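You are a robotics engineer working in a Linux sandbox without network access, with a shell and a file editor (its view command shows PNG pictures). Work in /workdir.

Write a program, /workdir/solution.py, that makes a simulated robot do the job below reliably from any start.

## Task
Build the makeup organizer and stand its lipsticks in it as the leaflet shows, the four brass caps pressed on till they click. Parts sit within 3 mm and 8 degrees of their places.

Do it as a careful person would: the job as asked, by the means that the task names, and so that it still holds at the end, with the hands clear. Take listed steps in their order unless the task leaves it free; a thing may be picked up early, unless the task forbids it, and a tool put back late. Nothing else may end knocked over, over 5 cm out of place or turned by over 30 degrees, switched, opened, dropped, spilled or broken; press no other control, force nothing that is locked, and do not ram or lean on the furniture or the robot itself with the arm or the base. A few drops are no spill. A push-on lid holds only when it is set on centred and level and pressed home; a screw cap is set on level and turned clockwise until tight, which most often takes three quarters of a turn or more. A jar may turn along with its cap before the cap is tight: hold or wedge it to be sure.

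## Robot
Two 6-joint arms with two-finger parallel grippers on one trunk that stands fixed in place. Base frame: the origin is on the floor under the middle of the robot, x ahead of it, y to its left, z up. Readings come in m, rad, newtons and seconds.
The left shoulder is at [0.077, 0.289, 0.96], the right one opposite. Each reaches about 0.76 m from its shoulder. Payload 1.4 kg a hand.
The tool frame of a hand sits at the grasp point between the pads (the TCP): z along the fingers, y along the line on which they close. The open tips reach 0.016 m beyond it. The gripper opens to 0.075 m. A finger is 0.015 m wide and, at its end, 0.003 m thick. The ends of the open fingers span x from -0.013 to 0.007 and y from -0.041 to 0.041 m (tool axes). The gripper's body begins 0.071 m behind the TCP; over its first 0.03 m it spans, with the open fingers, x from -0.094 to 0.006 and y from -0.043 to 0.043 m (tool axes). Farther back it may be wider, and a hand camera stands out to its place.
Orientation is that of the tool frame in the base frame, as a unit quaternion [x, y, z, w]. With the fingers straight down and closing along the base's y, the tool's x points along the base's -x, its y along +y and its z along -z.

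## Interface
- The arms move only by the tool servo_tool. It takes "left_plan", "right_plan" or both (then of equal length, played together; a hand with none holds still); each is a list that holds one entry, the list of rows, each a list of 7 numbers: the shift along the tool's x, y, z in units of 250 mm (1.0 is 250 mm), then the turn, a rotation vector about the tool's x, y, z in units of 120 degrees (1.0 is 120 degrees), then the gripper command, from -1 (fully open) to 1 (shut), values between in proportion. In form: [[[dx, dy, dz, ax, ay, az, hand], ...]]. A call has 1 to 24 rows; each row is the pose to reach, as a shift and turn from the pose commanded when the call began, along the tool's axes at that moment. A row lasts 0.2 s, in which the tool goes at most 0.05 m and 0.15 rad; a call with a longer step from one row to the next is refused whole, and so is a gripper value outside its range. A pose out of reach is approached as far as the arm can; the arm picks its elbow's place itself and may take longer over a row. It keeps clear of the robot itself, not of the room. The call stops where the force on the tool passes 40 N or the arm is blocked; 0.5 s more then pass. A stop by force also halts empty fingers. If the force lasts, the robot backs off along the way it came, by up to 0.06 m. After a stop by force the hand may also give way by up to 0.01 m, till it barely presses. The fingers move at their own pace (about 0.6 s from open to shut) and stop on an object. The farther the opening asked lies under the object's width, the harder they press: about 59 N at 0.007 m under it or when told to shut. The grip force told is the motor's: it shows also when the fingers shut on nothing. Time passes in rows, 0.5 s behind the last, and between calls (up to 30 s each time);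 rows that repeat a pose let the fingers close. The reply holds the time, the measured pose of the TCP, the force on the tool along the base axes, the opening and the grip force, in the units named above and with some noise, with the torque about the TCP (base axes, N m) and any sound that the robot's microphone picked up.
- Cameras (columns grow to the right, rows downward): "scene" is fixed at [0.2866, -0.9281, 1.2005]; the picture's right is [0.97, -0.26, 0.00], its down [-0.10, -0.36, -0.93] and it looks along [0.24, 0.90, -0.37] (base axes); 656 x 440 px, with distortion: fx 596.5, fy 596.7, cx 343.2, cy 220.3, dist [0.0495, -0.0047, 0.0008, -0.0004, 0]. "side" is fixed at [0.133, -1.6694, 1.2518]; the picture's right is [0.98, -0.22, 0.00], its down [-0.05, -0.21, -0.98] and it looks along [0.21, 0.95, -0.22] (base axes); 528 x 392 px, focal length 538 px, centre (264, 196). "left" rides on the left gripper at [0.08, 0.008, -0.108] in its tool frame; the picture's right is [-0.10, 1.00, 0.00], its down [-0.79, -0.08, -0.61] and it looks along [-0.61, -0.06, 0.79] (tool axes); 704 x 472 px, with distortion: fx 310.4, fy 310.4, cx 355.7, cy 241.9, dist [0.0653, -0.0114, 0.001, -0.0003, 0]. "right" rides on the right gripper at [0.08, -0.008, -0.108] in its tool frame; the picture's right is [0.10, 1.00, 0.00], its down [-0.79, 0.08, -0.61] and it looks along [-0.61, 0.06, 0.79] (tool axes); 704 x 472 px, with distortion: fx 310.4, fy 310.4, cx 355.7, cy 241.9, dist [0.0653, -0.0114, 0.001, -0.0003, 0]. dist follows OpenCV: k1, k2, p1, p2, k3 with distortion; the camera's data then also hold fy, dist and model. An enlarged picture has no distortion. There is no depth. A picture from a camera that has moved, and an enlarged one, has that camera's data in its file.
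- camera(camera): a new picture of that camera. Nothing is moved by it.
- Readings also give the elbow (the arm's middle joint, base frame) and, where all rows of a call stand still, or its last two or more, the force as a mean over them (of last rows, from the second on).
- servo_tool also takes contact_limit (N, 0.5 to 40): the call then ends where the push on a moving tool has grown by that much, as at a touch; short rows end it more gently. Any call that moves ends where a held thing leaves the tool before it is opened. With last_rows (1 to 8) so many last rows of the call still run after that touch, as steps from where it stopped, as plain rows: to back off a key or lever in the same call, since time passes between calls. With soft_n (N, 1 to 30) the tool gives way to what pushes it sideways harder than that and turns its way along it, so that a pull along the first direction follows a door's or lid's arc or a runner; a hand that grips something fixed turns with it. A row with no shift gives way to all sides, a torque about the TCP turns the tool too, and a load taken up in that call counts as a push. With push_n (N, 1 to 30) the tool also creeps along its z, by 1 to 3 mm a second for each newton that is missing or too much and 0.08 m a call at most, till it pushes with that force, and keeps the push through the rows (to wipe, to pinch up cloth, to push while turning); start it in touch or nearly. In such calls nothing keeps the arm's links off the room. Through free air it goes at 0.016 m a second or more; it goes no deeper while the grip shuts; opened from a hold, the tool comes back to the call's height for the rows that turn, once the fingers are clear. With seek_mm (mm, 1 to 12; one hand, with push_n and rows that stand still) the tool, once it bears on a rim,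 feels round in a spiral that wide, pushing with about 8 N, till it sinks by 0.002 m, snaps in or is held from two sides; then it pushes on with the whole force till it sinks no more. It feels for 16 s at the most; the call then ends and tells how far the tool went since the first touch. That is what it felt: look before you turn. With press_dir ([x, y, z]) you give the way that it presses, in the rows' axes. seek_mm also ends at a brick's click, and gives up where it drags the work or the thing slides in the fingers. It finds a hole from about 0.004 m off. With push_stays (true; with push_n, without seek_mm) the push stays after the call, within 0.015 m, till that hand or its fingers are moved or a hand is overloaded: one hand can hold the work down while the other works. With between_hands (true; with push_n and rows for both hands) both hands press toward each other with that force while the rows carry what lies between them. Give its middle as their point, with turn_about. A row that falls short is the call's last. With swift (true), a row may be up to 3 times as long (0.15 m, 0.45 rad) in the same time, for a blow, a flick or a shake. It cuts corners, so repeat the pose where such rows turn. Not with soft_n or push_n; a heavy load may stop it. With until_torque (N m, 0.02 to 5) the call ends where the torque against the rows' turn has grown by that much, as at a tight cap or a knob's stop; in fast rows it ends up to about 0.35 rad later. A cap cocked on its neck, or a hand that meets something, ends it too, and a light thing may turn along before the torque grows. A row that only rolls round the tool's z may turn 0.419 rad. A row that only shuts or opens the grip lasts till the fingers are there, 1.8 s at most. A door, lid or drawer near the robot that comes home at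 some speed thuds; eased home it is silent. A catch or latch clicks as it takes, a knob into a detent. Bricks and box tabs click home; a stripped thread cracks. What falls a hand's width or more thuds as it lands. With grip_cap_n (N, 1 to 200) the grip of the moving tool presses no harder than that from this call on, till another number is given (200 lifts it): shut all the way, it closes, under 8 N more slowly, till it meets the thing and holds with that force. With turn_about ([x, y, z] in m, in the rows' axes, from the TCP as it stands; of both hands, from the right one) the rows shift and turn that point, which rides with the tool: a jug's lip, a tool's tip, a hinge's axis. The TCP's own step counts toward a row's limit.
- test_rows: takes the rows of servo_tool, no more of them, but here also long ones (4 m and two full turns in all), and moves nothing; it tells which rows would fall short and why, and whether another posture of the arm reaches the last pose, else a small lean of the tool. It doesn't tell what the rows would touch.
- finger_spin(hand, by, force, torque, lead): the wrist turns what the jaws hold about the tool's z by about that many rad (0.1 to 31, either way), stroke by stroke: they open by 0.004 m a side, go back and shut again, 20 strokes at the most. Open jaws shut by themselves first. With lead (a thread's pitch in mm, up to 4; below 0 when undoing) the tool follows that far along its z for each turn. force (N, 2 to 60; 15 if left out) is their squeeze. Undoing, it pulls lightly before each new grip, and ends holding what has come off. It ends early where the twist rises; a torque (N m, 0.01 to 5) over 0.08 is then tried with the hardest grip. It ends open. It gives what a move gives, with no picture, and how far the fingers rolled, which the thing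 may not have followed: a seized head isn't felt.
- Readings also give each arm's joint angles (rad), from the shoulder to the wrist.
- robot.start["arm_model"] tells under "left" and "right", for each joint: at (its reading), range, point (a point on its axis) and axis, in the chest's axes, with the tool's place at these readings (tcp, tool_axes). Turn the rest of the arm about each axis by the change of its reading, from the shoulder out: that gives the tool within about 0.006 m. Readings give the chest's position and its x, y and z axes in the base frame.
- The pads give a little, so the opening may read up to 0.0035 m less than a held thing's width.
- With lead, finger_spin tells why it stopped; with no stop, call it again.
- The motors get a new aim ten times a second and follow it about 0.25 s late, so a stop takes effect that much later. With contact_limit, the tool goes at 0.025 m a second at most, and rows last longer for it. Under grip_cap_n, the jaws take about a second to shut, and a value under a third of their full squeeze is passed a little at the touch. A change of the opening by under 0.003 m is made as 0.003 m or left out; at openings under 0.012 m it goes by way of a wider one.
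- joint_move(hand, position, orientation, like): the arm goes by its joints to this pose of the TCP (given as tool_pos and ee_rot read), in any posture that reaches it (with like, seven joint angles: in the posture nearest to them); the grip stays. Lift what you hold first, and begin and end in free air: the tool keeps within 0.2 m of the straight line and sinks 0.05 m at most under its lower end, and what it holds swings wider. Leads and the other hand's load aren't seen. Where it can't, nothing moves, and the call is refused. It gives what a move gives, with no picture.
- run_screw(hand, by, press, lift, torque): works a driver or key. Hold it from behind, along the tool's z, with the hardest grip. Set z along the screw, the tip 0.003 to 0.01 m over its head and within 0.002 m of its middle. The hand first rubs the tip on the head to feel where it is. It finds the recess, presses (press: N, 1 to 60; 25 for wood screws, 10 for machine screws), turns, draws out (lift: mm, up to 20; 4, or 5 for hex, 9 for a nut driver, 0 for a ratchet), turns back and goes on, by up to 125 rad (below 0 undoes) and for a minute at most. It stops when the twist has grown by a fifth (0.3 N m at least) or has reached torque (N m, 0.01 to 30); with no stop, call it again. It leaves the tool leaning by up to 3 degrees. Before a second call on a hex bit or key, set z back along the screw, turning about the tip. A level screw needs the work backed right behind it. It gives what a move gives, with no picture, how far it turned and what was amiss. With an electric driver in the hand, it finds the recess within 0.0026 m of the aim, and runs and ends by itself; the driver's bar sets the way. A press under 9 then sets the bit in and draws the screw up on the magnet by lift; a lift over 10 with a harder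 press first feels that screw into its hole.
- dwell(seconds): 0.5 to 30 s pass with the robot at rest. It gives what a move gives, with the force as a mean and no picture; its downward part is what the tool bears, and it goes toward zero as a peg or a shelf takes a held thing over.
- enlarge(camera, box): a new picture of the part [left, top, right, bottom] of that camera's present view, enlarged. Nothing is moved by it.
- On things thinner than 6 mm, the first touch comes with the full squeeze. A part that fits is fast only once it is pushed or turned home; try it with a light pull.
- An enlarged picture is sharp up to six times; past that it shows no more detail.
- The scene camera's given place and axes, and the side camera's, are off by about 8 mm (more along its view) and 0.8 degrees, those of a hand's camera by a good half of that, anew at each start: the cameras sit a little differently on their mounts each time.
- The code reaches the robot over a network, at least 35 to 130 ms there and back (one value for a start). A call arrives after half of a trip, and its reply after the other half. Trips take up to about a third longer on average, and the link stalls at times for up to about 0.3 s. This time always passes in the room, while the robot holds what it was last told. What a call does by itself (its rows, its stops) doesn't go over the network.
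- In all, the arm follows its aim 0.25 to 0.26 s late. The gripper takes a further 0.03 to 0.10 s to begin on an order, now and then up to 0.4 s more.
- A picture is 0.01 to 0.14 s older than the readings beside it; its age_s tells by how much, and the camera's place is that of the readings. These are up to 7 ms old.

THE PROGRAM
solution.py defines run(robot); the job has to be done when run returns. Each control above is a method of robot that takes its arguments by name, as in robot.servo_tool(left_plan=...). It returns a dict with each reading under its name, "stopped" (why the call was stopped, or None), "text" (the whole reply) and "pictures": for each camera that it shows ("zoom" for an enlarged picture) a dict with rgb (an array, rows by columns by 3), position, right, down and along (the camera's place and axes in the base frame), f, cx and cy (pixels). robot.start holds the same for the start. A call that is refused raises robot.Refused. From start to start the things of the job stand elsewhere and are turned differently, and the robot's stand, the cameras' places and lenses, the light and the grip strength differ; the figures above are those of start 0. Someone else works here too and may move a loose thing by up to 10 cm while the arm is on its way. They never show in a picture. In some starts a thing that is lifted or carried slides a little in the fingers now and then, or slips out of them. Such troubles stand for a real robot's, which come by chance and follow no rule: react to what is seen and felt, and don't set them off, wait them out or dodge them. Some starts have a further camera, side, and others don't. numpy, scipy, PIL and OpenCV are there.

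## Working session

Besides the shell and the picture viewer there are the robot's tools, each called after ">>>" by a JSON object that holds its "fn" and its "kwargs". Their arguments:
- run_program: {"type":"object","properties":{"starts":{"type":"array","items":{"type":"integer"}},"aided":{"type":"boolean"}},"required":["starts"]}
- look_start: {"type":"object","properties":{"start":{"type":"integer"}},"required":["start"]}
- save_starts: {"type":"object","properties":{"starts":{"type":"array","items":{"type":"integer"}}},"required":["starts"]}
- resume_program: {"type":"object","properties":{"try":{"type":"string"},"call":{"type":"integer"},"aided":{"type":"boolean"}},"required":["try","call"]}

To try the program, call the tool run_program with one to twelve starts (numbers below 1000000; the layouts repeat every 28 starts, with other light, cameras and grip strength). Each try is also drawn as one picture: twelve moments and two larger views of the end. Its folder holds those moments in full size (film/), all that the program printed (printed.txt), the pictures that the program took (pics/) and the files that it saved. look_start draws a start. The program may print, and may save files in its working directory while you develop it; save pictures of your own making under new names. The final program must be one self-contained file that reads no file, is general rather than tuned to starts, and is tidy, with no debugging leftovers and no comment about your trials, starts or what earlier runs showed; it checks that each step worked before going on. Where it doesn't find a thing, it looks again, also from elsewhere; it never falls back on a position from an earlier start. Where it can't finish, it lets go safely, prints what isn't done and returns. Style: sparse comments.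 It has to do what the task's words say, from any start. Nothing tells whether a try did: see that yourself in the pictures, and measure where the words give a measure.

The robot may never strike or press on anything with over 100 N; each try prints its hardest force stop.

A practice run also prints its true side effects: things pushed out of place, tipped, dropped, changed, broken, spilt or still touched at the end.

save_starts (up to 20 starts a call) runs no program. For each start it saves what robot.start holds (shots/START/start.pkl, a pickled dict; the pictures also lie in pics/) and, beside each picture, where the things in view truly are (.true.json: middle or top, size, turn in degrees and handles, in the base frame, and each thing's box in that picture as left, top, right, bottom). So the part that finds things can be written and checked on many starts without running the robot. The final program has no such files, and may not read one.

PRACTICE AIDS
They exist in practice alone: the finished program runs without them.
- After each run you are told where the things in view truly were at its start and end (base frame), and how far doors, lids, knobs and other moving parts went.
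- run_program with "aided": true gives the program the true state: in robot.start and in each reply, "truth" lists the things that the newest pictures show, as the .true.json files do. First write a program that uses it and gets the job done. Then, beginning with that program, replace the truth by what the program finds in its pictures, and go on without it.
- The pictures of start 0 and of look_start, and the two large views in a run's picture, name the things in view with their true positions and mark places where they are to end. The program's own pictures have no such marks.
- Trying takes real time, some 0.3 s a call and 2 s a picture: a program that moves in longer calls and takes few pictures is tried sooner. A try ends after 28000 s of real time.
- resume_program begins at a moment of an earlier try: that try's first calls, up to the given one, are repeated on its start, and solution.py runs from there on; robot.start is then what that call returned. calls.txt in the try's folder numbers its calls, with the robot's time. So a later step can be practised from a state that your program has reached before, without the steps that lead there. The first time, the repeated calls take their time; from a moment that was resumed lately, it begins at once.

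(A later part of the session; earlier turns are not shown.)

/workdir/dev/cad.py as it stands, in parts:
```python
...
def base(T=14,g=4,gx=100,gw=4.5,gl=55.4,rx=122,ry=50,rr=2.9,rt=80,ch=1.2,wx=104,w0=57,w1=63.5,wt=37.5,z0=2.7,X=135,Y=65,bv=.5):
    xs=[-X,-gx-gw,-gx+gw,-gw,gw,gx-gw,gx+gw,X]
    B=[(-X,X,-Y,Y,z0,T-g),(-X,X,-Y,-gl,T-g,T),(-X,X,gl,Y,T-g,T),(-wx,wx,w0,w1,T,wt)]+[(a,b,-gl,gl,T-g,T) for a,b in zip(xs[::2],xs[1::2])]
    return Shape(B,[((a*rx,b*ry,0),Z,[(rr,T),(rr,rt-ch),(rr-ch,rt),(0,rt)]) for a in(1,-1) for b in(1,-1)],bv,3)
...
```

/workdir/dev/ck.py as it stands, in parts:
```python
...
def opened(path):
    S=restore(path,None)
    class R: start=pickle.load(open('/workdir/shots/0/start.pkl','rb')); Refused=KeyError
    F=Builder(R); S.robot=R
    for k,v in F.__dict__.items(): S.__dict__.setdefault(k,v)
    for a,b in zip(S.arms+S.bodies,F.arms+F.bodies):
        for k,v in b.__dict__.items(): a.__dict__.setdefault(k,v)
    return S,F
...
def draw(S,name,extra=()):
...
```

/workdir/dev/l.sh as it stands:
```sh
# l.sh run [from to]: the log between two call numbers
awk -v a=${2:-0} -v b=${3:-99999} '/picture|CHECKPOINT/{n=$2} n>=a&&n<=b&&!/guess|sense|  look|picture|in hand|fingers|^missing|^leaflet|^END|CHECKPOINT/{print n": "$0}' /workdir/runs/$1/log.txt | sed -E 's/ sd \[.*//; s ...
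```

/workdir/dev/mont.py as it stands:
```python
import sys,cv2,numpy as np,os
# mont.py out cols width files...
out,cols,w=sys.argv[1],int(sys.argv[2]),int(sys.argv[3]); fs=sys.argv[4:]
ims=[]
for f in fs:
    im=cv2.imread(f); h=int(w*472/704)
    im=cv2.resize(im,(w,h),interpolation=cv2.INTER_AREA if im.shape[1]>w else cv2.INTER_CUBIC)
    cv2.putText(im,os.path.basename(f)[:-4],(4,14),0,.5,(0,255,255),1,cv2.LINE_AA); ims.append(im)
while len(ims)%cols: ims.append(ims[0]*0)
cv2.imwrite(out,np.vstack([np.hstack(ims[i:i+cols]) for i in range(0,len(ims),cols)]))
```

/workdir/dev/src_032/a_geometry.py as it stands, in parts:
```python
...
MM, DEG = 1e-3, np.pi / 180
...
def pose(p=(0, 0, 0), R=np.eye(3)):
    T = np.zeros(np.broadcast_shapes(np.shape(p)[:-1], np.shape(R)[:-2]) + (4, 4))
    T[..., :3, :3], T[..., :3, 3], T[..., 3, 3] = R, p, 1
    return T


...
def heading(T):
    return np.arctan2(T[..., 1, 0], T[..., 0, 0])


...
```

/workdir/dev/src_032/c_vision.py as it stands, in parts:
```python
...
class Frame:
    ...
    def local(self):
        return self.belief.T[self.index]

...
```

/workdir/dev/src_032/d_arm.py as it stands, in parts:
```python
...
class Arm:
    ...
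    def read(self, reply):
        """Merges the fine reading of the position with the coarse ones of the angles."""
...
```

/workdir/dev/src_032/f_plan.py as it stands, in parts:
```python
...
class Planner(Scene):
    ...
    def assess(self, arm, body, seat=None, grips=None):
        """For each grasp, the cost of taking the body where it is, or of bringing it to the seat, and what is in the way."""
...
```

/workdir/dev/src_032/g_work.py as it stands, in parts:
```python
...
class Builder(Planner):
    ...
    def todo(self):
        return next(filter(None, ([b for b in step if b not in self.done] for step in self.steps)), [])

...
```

View /tmp/m.png

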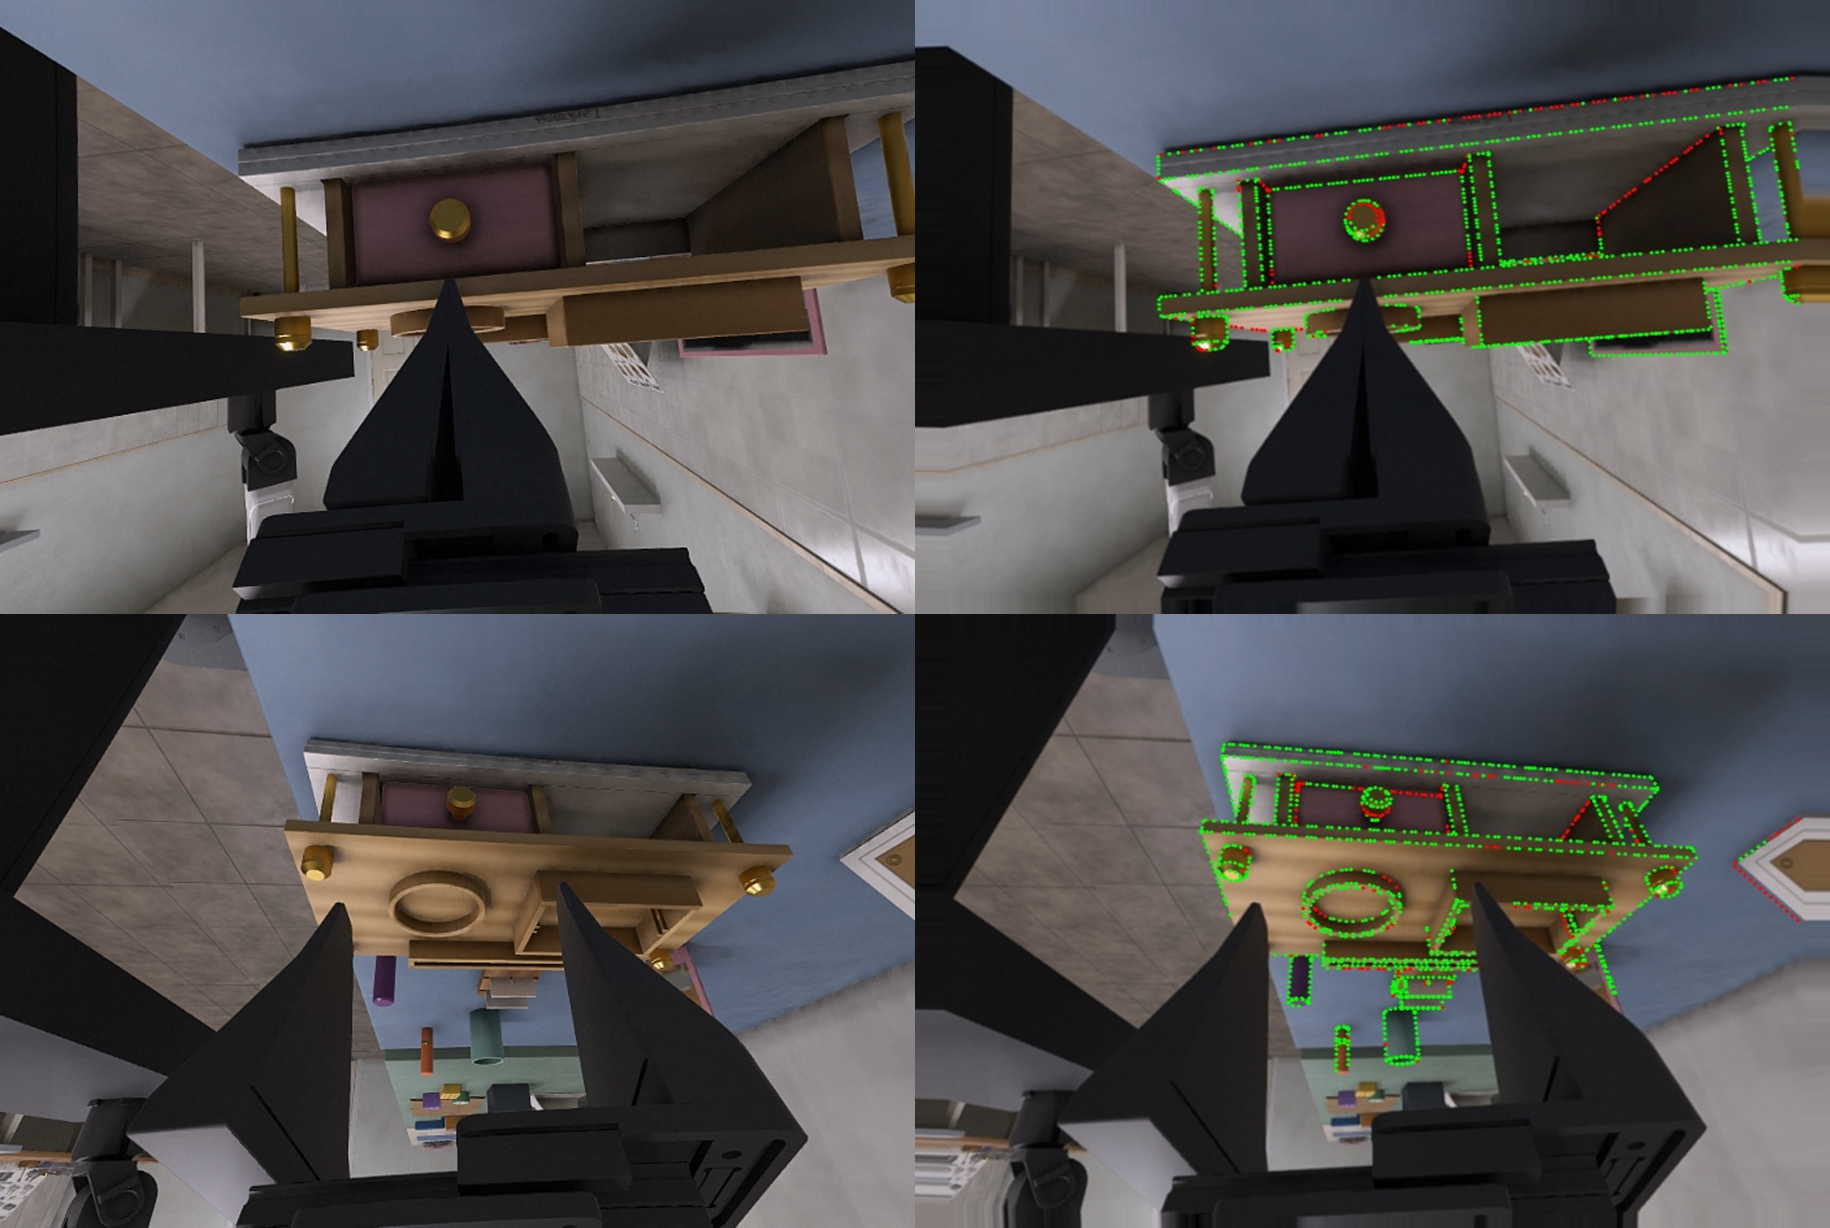

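```bash
cd /workdir; python - <<'E'
import cv2,numpy as np
ims=[cv2.imread(f'runs/032_start114/o{n}.jpg') for n in (383,391,502,527,540,548)]
cv2.imwrite('/tmp/m.png',np.vstack([np.hstack(ims[:3]),np.hstack(ims[3:])]))
E
cat dev/sim.py | head -40; ls dev
```

```text
# kinematic dry run of the whole job: perfect arms, perfect sight
exec(open('/workdir/dev/fake.py').read())
import time
ns['log']=lambda *a: LOG.append(' '.join(map(str,a)))
LOG=[]
def play(a,path,*x,**k): a.reading=a.q=np.array(path)[-1]; [setattr(l,'joint',turn(ax*t)) for l,ax,t in zip(a.links,a.axes,a.q-ZERO)]; a.gap=a.opening if not a.held else a.gap; a.scene.sounds+='snap'; return {}
def grip(a,o,s=None): a.opening=o; a.gap=o or a.scene.width; return {a.name+'_grasp_force':0}
Arm.play=play; Arm.grip=grip; Arm.relax=lambda a:None; Arm.take_command=lambda a:None
Scene.look=lambda S,c,p=None:(setattr(S,"seen",S.bodies),S.bodies); Scene.gone=lambda *a:False
Builder.search=lambda *a:None
_p=Builder.pinch
def pinch(S,m): S.width=m.grips.width[m.row]; _p(S,m)
Builder.pinch=pinch
_l=Builder.let_go
def let_go(S,m):
    _l(S,m); m.body.put(m.seat.parent,m.seat.T@m.seat.way[-1],0)
Builder.let_go=let_go
Fitting.run=lambda f:f.arm.play([f.arm.solve(f.tool(np.array([0,0,f.seat.short,0,0,0])))[0]])=={}
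def dry(S,verbose=False):
    del LOG[:]; t=time.time(); S.rack_home=S.racks[1].pose(); R0=S.racks[1].pose(); err=''
    for a in S.arms: a.lost=False; play(a,[a.solve(station(a,*HOMES[0]))[0]])
    for n in range(60):
        todo=[b for st in S.steps for b in st if b.known and b not in S.done]
        if not todo: break
        st=[st for st in S.steps if todo[0] in st][0]
        try: S.advance([b for b in todo if b in st])
        except Trouble as e: err=str(e); break
    else: err='endless'
    a0=S.astray(S.racks[1].pose()); S.rack_before=S.racks[1].pose()
    while not err and S.astray(S.racks[1].pose())>.88 and S.tries[S.racks[1]]<NUDGES: S.nudge_rack()
    LOG.append('rack home %.2f -> %.2f in %d'%(a0,S.astray(S.racks[1].pose()),S.tries[S.racks[1]]))
    L=[l for l in LOG if l.startswith(("plan","site","push ","rack"))]
    if verbose: print('\n'.join(L))
    B=S.base.pose(); d=inv(R0)@S.racks[1].pose()
    worst=max([(float(l.split('cost ')[1].split()[0])+float(l.split('cost ')[1].split()[1]),l[5:14]) for l in L if l.startswith('plan') and l.endswith('seat []')] or [(0,'')])
    return '%-34s moves %d parks %d drags %d base %.2f %.2f %d rack %d mm %d deg worst %.1f %s  %.0fs'%(err or 'ok',n,sum('park' in l and l.endswith('[]') for l in L),sum(l.startswith('dragged') for l in LOG),*B[:2,3],heading(B)/DEG,np.linalg.norm(apply(d,EX*.02)-EX*.02)/MM,heading(d)/DEG,*worst,time.time()-t)
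from collections import Counter
def why(S):
    todo=[b for st in S.steps for b in st if b.known and b not in S.done]
    for b in [b for st in S.steps if todo[0] in st for b in st if b in todo]:
arm.py
build.sh
cad.py
cadfit.py
calib1.py
calib2.py
calib3.py
calib4.py
ck.py
core.py
drawers.py
dry.py
dryall.sh
dyn.py
ed.py
entry_full.py
err.py
fake.py
final.py
hook.py
ins.sh
jumps.py
kin.py
l.sh
lag.py
lib0.py
lipprof.py
lipprof2.py
lipprof3.py
lipprof4.py
mont.py
moves.py
pic.py
rel.py
replay.py
sim.py
src
src_021
src_029
src_032
src_bak1
stat.py
truth.py
v0.py
```

View /tmp/m.png

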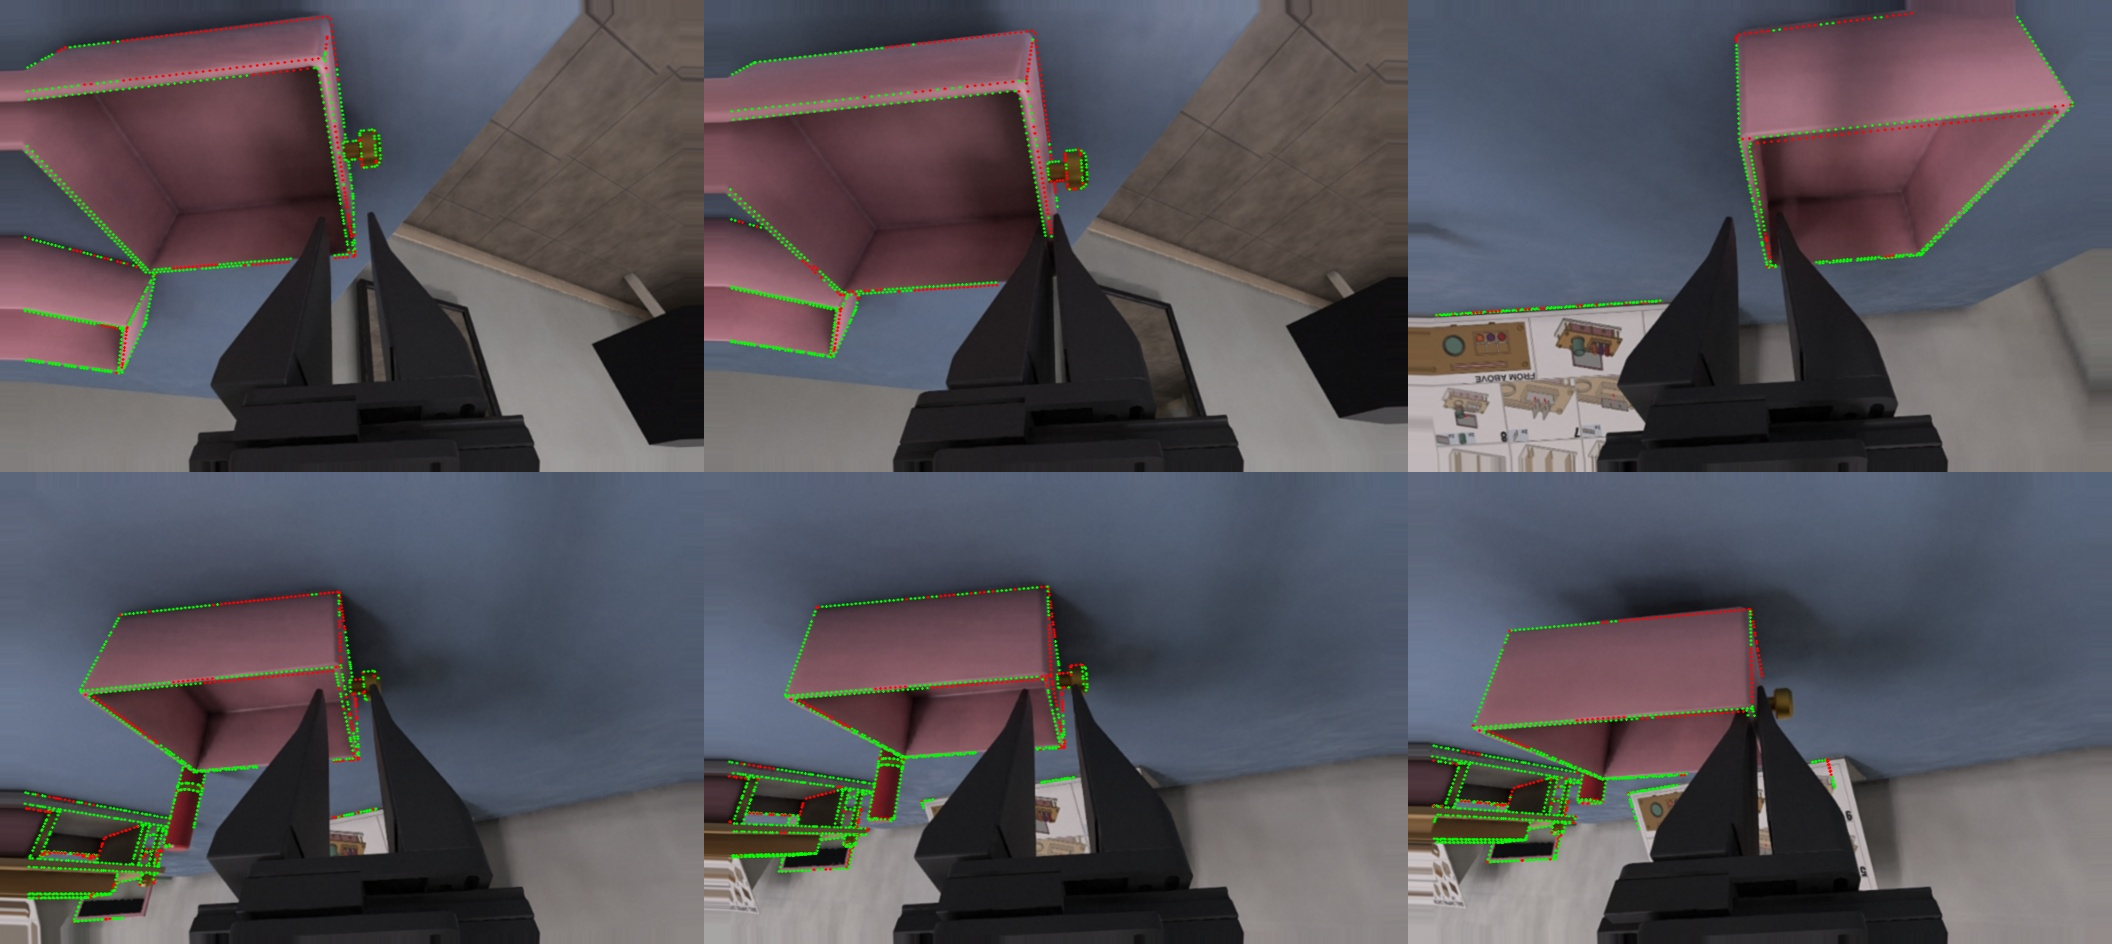

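```bash
cd /workdir; sh dev/l.sh 032_start113 | grep -v drive | tail -32; ls runs/032_start113/*.pkl | tr '\n' ' '
```

```text
138: cross side True
138: scene [-0.3 -4.9 14.2 -3.0 0.2 -0.2]
138: passed 2 [ 4.6 0.8 0.2 -0.1 -3.0 0.0]
138: passed 0 [-1.4 0.2 0.5 -0.1 -2.7 -0.1]
138: passed 2 [-2.5 -0.6 0.0 -0.4 -0.9 0.1]
138: passed 2 [-2.5 -0.6 0.0 -0.4 -0.9 0.1]
138: passed 2 [-1.8 0.2 -0.1 -0.6 0.0 -0.2]
147: placed wall [ 0.0 0. -0.2 -0.0 -0.2 -0.1]
147: rack for wall now inf best 40.0 tried 9 of 902/994
147: site: stay 34.2 best 34.2 ideal 34.2
147: TROUBLE no way to move the wall 
147: rack for wall now inf best 40.0 tried 9 of 902/994
147: site: stay 34.3 best 34.3 ideal 34.3
147: TROUBLE no way to move the wall 
147: rack for wall now inf best 40.0 tried 9 of 902/994
147: site: stay 35.0 best 35.0 ideal 35.0
147: TROUBLE no way to move the wall 
147: rack for wall now inf best 40.0 tried 9 of 902/994
147: site: stay 34.4 best 34.4 ideal 34.4
147: TROUBLE no way to move the wall 
147: rack for wall now inf best 40.0 tried 9 of 902/994
147: site: stay 34.1 best 34.1 ideal 34.1
147: TROUBLE no way to move the wall 
147: rack for wall now inf best 40.0 tried 9 of 902/994
147: site: stay 34.3 best 34.3 ideal 34.3
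147: TROUBLE no way to move the wall 
147: rack for wall now inf best 40.0 tried 9 of 902/994
147: site: stay 34.3 best 34.3 ideal 34.3
147: TROUBLE no way to move the wall 
147: rack for wall now inf best 40.0 tried 9 of 902/994
147: site: stay 34.8 best 34.8 ideal 34.8
147: TROUBLE no way to move the wall 
runs/032_start113/ck122.pkl runs/032_start113/ck148.pkl runs/032_start113/ck24.pkl runs/032_start113/ck48.pkl runs/032_start113/ck71.pkl runs/032_start113/ck85.pkl runs/032_start113/snap102.pkl runs/032_start113/snap121.pkl runs/032_start113/snap137.pkl runs/032_start113/tape.pkl 
```

```bash
cd /workdir; for s in 114 115 117 118 119 120 121 124 134; do echo == $s; sh dev/l.sh 032_start$s | grep -E "TROUBLE|EVENT|GIVE|REFUSED" | grep -v "not shut" | cut -c1-110; done
```

```text
== 114
365: EVENT 374 697.6 stopped in row 5 (left hand): the arm was blocked; the commanded pose is now the measured
498: GIVE UP ['drawer']
527: EVENT 533 965.6 stopped in row 8 (left hand): the held thing left the tool; the commanded pose is now the
527: TROUBLE the left arm was stopped: stopped in row 8 (left hand): the held thing left the tool; the command
548: TROUBLE out of the left arm's reach 
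== 115
371: EVENT 377 739.7 stopped in row 5 (right hand): the arm was blocked; the commanded pose is now the measure
688: TROUBLE the short divider is not where it was 
693: TROUBLE the short divider is not where it was 
698: TROUBLE the short divider is not where it was 
703: TROUBLE the short divider is not where it was 
710: TROUBLE the short divider is not where it was 
717: TROUBLE the short divider is not where it was 
== 117
138: TROUBLE the cap is not where it was 
232: TROUBLE the wall is not where it was 
348: TROUBLE the cap is not where it was 
560: GIVE UP ['drawer']
961: GIVE UP ['drawer']
== 118
263: EVENT 264 494.9 stopped in row 21 (left hand): the force on the tool passed its limit at 40 N (the readin
263: TROUBLE the left arm was stopped: stopped in row 21 (left hand): the force on the tool passed its limit a
542: GIVE UP ['drawer']
664: GIVE UP ['drawer']
769: TROUBLE the cup is not where it was 
774: TROUBLE the cup is not where it was 
779: TROUBLE the cup is not where it was 
== 119
331: TROUBLE the mirror rack is not where it was 
480: GIVE UP ['drawer']
667: TROUBLE the base is not where it was 
== 120
580: GIVE UP ['drawer']
726: GIVE UP ['drawer']
853: TROUBLE no way to move the mirror 
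868: TROUBLE the base is not where it was 
== 121
201: TROUBLE the deck is not where it was 
374: TROUBLE the mirror rack is not where it was 
541: GIVE UP ['drawer']
891: TROUBLE the red lipstick is not where it was 
957: TROUBLE out of the left arm's reach 
962: TROUBLE out of the left arm's reach 
963: TROUBLE out of the left arm's reach 
963: TROUBLE out of the left arm's reach 
963: TROUBLE out of the left arm's reach 
963: GIVE UP ['drawer']
== 124
98: TROUBLE the cap is not where it was 
345: TROUBLE no room for the drawer 
517: EVENT 526 937.6 stopped in row 5 (right hand): the arm was blocked; the commanded pose is now the measure
656: GIVE UP ['drawer']
856: TROUBLE the short divider is not where it was 
861: TROUBLE the short divider is not where it was 
898: TROUBLE the short divider is not where it was 
903: TROUBLE the short divider is not where it was 
908: TROUBLE the short divider is not where it was 
1103: EVENT 1104 1946.4 stopped in row 22 (left hand): the force on the tool passed its limit at 40 N (the rea
1103: TROUBLE the left arm was stopped: stopped in row 22 (left hand): the force on the tool passed its limit 
1211: TROUBLE the orange lipstick did not go in 
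1261: TROUBLE the orange lipstick did not go in 
== 134
287: TROUBLE the cap is not where it was 
364: EVENT 374 712.0 stopped in row 5 (right hand): the arm was blocked; the commanded pose is now the measure
508: GIVE UP ['drawer']
640: TROUBLE the short divider is not where it was 
867: TROUBLE the mirror rack is not where it was 
881: TROUBLE the mirror rack has moved 
```

```bash
cd /workdir; cat > /tmp/t.py <<'E'
exec(open('/workdir/dev/ck.py').read())
S,F=opened('runs/032_start113/ck148.pkl'); draw(S,'/tmp/f.png')
w=S.todo()[0]; print(w.parent.name,w.local[:3,3],S.seats[w].T[:3,3], S.base.pose()[:3,3],heading(S.base.pose())/DEG)
for a in S.arms:
    t,_=S.assess(a,w); p,_=S.assess(a,w,S.seats[w])
    print(a.name,'take',t.min(1).round(1)); print('   put',p.min(1).round(1))
E
python /tmp/t.py | cut -c1-400; sh dev/l.sh 032_start113 | grep -E "site|plan|dragged|now at" | head
```

```text
wall rack [0.09 0.   0.  ] [0.1  0.   0.01] [0.43 0.12 0.74] 11.613118777055238
left take [inf inf inf inf inf inf inf inf inf inf inf inf inf inf inf inf inf inf inf inf inf inf inf inf inf inf inf inf inf inf inf inf 7.6 inf inf 5.2 inf inf inf inf inf inf inf inf inf inf inf inf inf inf inf inf inf inf
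 inf inf inf inf inf inf inf inf inf inf inf inf 3.5 inf inf 2.9]
   put [inf inf 1.3 1.9 1.1 0.5 0.4 0.4 0.5 0.6 0.9 inf inf inf inf inf inf inf inf inf 1.8 4.2 0.8 0.6 0.7 inf inf inf inf inf inf inf inf inf inf inf inf inf 1.2 1.4 4.1 0.8 0.6 0.6 0.6 0.7 0.8 1.  3.7 inf inf inf inf inf
 2.6 1.7 1.1 0.9 0.9 0.9 1.  1.  3.7 3.7 3.8 4.  inf inf inf inf]
right take [inf inf inf 0.6 0.2 0.2 0.3 0.4 0.5 0.7 0.8 0.9 1.1 1.3 1.5 inf inf 1.7 inf inf inf 0.5 0.3 0.3 0.4 0.5 0.7 0.9 1.1 1.2 1.4 1.7 2.2 inf inf 2.5 inf inf inf 1.5 0.4 0.3 0.4 0.5 0.6 0.7 0.9 1.  1.1 1.2 1.5 1.6 inf inf
 inf 0.5 0.4 0.4 0.5 0.7 0.9 1.1 1.3 1.5 1.8 2.5 inf inf inf inf]
   put [inf inf inf inf inf inf inf inf inf inf inf inf inf inf inf inf inf inf inf inf inf inf inf inf inf inf inf inf inf inf inf inf inf inf inf inf inf inf inf inf inf inf inf inf inf inf inf inf inf inf inf inf inf inf
 inf inf inf inf inf inf inf inf inf inf inf inf inf inf inf inf]
23: site: stay 98.4 best 37.0 ideal 36.7 left base [0.4 0.1] 10 ['red lipstick', 'cap']
23: plan cap left row 6 tilt 28 skew 0 0 cost 0.6 0.5 5.1 park [ 0.3 -0.1] 0 []
47: site: stay 98.1 best 35.8 ideal 35.6 left base [0.4 0.1] 10 ['red lipstick']
47: plan red lipstick left row 5 tilt 20 skew 0 0 cost 0.4 0.2 7.3 park [0.3 0.6] 0 []
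70: site: stay 98.1 best 34.6 ideal 34.4 left base [0.4 0.1] 10 []
74: dragged base [ 4.5 1.1 -0.0 -0.1 -0.5 0.9]
84: now at [0.4 0.1 0.7] 11.4
84: site: stay 32.1 best 32.1 ideal 32.1
84: plan wall right row 6 tilt 28 skew 0 0 cost 0.2 0.3 0.6 seat []
121: site: stay 32.1 best 32.1 ideal 32.1
```

View /tmp/f.png

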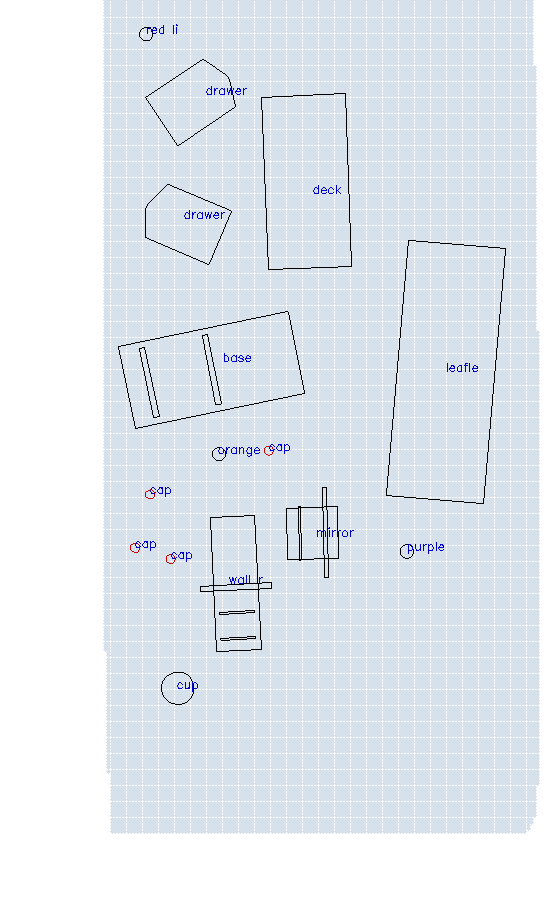

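```bash
cd /workdir; awk '/picture|CHECKPOINT/{n=$2} n>=670&&n<=700' runs/032_start115/log.txt | cut -c1-220 | grep -v drive | head -50;  python dev/mont.py /tmp/m.png 3 640 runs/032_start115/o{684,685,687,688,690,693}.jpg 2>&1 | tail -1; ls runs/032_start115/o6[789]*.jpg runs/032_start115/o7*.jpg | xargs -n1 basename | tr '\n' ' '
```

```text
  picture 683
placed short divider [ 0.24 -0.13  0.29  0.16  0.27  0.36]
CHECKPOINT 683  cpu 234 rss 250
plan short divider right row 8 tilt 42 skew 0 0 cost 0.5 1.1 1.6 seat []
  look right wall rac 0.77/372 mirror r 0.76/138 short di 0.63/29 mirror 0.67/58 cup 0.63/197 red lips 0.20/84
  picture 685
  look right wall rac 0.77/332 mirror r 0.75/112 mirror 0.63/39 cup 0.65/178 red lips 0.23/127
  picture 687
  look right wall rac 0.77/328 mirror r 0.75/112 mirror 0.65/38 cup 0.66/179 red lips 0.17/127
  picture 688
TROUBLE the short divider is not where it was 
  look right base 0.85/196 deck 0.83/245 drawer 0.95/5 drawer 0.14/0 wall rac 0.83/454 mirror r 0.76/119 wall 0.95/6 wall 0.83/9 short di 0.87/20 short di 0.92/59 long div 0.72/69 mirror 0.69/126 cup 0.66/189 red lips 0.
   refit red lipstick
  picture 690
CHECKPOINT 690  cpu 238 rss 250
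plan short divider right row 9 tilt 47 skew 0 0 cost 0.6 1.0 1.7 seat []
  look right wall rac 0.79/323 mirror r 0.76/122 mirror 0.57/63 cup 0.64/201 red lips 0.22/91
  picture 692
  look right wall rac 0.78/328 mirror r 0.76/121 mirror 0.58/60 cup 0.66/197 red lips 0.24/92
  picture 693
TROUBLE the short divider is not where it was 
  look right base 0.87/198 deck 0.86/235 drawer 0.90/6 drawer 0.00/0 wall rac 0.84/445 mirror r 0.75/123 wall 0.94/7 wall 0.82/9 short di 0.94/18 short di 0.94/61 long div 0.83/66 mirror 0.68/121 cup 0.65/187 red lips 0.
  picture 695
CHECKPOINT 695  cpu 239 rss 250
plan short divider right row 10 tilt 51 skew 0 0 cost 0.8 1.0 1.8 seat []
  look right wall rac 0.77/319 mirror r 0.82/93 mirror 0.62/62 cup 0.61/194 red lips 0.24/98
  picture 697
  look right wall rac 0.77/322 mirror r 0.80/95 mirror 0.64/59 cup 0.65/190 red lips 0.23/96
  picture 698
TROUBLE the short divider is not where it was 
  look right base 0.85/198 deck 0.86/240 drawer 0.90/6 wall rac 0.84/455 mirror r 0.76/116 wall 0.90/6 wall 0.72/9 short di 0.92/18 short di 0.95/64 long div 0.83/72 mirror 0.69/121 cup 0.66/192 red lips 0.81/43 cap 0.77
  picture 700
CHECKPOINT 700  cpu 242 rss 250
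plan short divider right row 9 tilt 47 skew 0 0 cost 1.7 2.0 3.7 seat []
  look right wall rac 0.78/336 mirror r 0.79/122 mirror 0.60/65 cup 0.64/204 red lips 0.27/95
AttributeError: 'NoneType' object has no attribute 'shape'
o683.jpg o685.jpg o687.jpg o688.jpg o690.jpg o692.jpg o693.jpg o695.jpg o697.jpg o698.jpg o700.jpg o702.jpg o703.jpg o705.jpg o707.jpg o709.jpg o710.jpg o712.jpg o714.jpg o716.jpg o717.jpg o719.jpg 
```

```bash
cd /workdir; python dev/mont.py /tmp/m.png 3 640 runs/032_start115/o{685,687,690}.jpg runs/032_start124/o{856,898}.jpg runs/032_start134/o640.jpg 2>&1 | tail -1; sh dev/l.sh 032_start115 0 690 | grep -E "lipstick"
```

```text
23: site: stay 247.3 best 40.9 ideal 39.1 left base [0.5 0.0] 160 ['red lipstick', 'orange lipstick', 'cap', 'red lipstick']
23: plan red lipstick right row 5 tilt 20 skew 0 0 cost 0.2 0.2 7.0 park [ 0.4 -0.3 ] 0 []
27: took red lipstick miss 1.1 gap 19.6 22.3
45: placed red lipstick [ 1.9 -1.1 -0.0 0.0 0.0 -0. ]
45: site: stay 247.4 best 38.5 ideal 37.8 left base [0.5 0.0] 160 ['orange lipstick', 'cap']
45: plan orange lipstick right row 5 tilt 20 skew 0 0 cost 0.3 0.2 7.1 park [ 0.4 -0.1] 0 []
49: took orange lipstick miss 0.6 gap 19.4 22.5
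67: placed orange lipstick [ 1.5 -0.3 0.1 0.2 0.0 -0. ]
108: faint purple lipstick
170: refit orange lipstick
183: faint purple lipstick
280: faint purple lipstick
285: faint purple lipstick
287: faint purple lipstick
309: plan cap right row 28 tilt 51 skew 0 0 cost 7.7 3.0 10.7 seat ['purple lipstick', 'orange lipstick']
309: plan purple lipstick left row 7 tilt 35 skew 0 0 cost 0.6 0.3 4.3 park [0.5 0.3] 0 []
309: faint purple lipstick
313: faint purple lipstick
315: took purple lipstick miss 2.1 gap 19.4 21.0
334: placed purple lipstick [ 2.3 -0.6 -0.0 0.0 0.1 -0. ]
334: plan cap right row 29 tilt 54 skew 0 0 cost 5.3 2.8 8.1 seat ['orange lipstick']
334: plan orange lipstick right row 5 tilt 20 skew 0 0 cost 0.2 0.2 4.2 park [ 0.4 -0.5 ] 0 []
339: took orange lipstick miss 1.1 gap 19.6 21.7
355: placed orange lipstick [ 2.6 0.5 0.1 0.1 0.1 -0. ]
688: refit red lipstick
```

View /tmp/m.png

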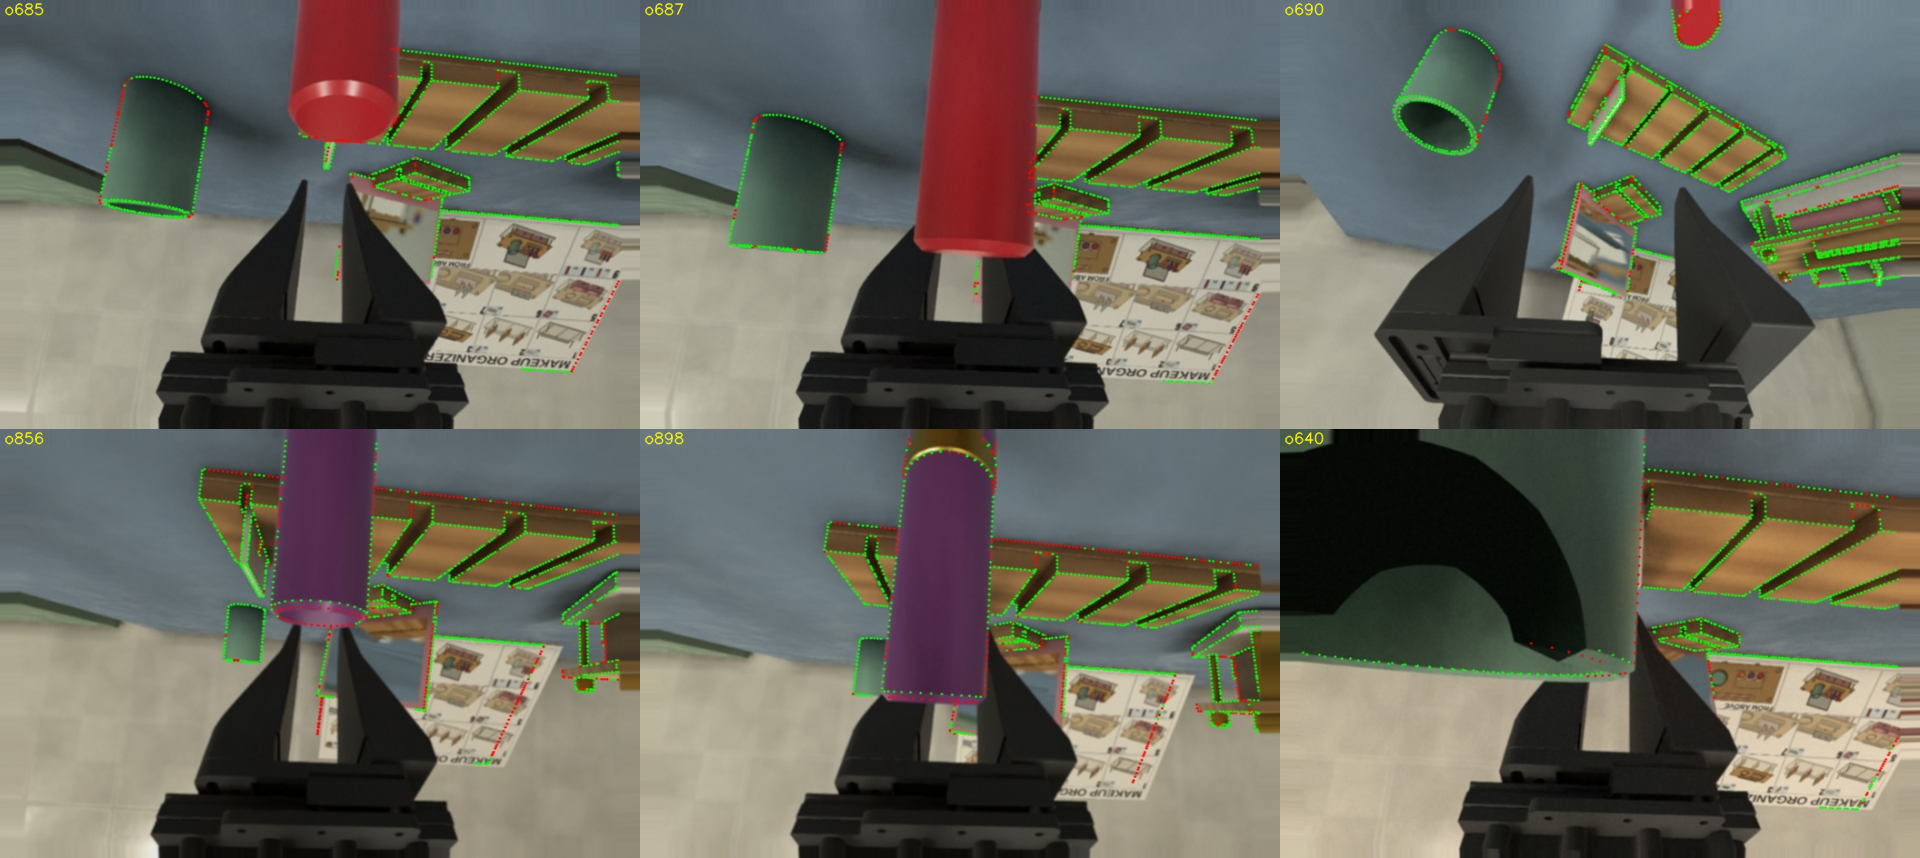

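```bash
cd /workdir; python dev/mont.py /tmp/m.png 4 500 runs/032_start117/o{138,232,348}.jpg runs/032_start118/o769.jpg runs/032_start119/o{331,667}.jpg runs/032_start120/o868.jpg runs/032_start121/o{201,374,891}.jpg runs/032_start124/o98.jpg runs/032_start134/o287.jpg 2>&1 | tail -1; for x in 117:138 117:232 117:348 118:769 119:331 119:667 120:868 121:201 121:374 121:891 124:98 134:287; do s=${x%:*}; n=${x#*:}; echo "$x: $(grep -B3 "picture $n\$" runs/032_start$s/log.txt | grep -E 'look|refit|missed' | tail -2 | tr '\n' ' ' | cut -c1-230)"; done
```

```text
AttributeError: 'NoneType' object has no attribute 'shape'
117:138:   look left base 0.94/261 wall rac 0.69/63 mirror r 0.61/101 wall 0.71/49 wall 0.66/22 long div 0.75/110 mirror 0.88/66 cap 0.01/50 cap 0.74/45    missed cap 0 
117:232:   look right base 0.83/288 deck 0.68/70 wall rac 0.71/318 mirror r 0.55/13 wall 0.45/13 wall 0.63/81 short di 0.85/77 short di 0.88/84 long div 0.79/22 mirror 0.73/47 cup 0.58/91 purple l 0.48/107 
117:348:   look left base 0.59/118 drawer 0.58/152 wall 0.38/7   look left base 0.68/117 drawer 0.60/152 wall 0.54/7 
118:769:   look right mirror r 0.55/155 mirror 0.60/187 cup 0.34/169   look right mirror r 0.55/160 mirror 0.61/193 cup 0.34/172 
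119:331:   look right mirror 0.82/14   look right mirror 0.79/20 
119:667:   look left deck 0.84/481 wall rac 0.86/348 mirror r 0.80/136 short di 0.70/74 short di 0.91/22 long div 0.68/74 mirror 0.71/145 cap 0.93/9 cap 0.64/23   look left deck 0.84/477 wall rac 0.86/342 mirror r 0.81/134 short di 0.71/73
120:868:   look right deck 0.79/385 wall rac 0.84/352 mirror r 0.56/18 short di 0.65/79 short di 0.62/32 long div 0.78/64 cup 0.16/184 red lips 0.85/85 cap 0.63/31 cap 0.69/7   look right deck 0.82/365 wall rac 0.84/354 mirror r 0.63/18 sh
121:201:   look left deck 0.14/555   look left deck 0.15/549 
121:374:   look right base 0.66/24 deck 0.80/114 long div 0.00/1 mirror 0.79/79 cup 0.46/152 
121:891:   look left deck 0.71/211 short di 0.70/71 short di 0.70/35 long div 0.85/29 mirror 0.74/111 red lips 0.33/30 purple l 0.45/45 orange l 0.51/129 cap 0.60/41 cap 0.73/23 
124:98:    refit drawer   look left base 0.86/249 deck 0.74/210 drawer 0.59/44 wall rac 0.83/129 mirror r 0.62/62 wall 0.75/79 wall 0.85/68 wall 0.78/31 long div 0.71/81 mirror 0.83/65 red lips 0.66/171 orange l 0.61/165 cap 0.62/63 
134:287:    refit cup   look right base 0.85/48 wall rac 0.83/305 mirror r 0.68/52 wall 1.00/3 short di 0.87/111 short di 0.87/110 long div 0.96/27 mirror 0.78/32 cup 0.61/115 purple l 0.92/20 cap 0.79/10 
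```

View /tmp/m.png

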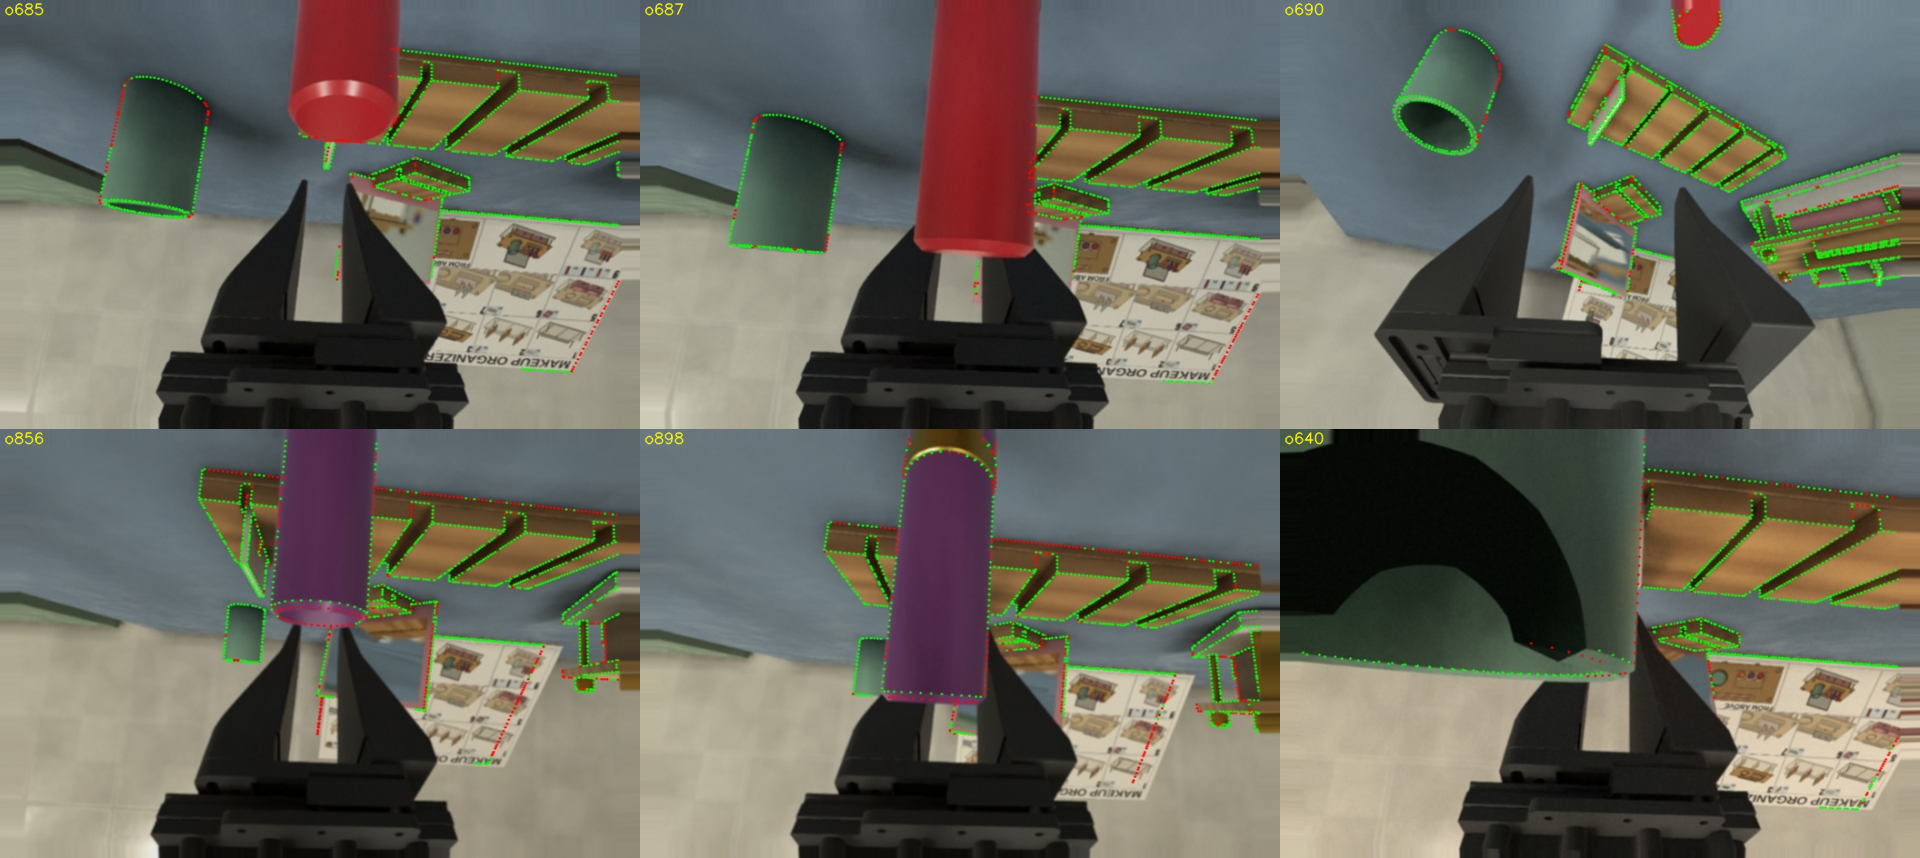

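```bash
cd /workdir; F=""; for x in 117:138 117:232 117:348 118:769 119:331 119:667 120:868 121:201 121:374 121:891 124:98 134:287; do s=${x%:*}; n=$(printf %03d ${x#*:}); F="$F runs/032_start$s/o$n.jpg"; done; python dev/mont.py /tmp/m.png 4 500 $F
```

```text
(no output)
```

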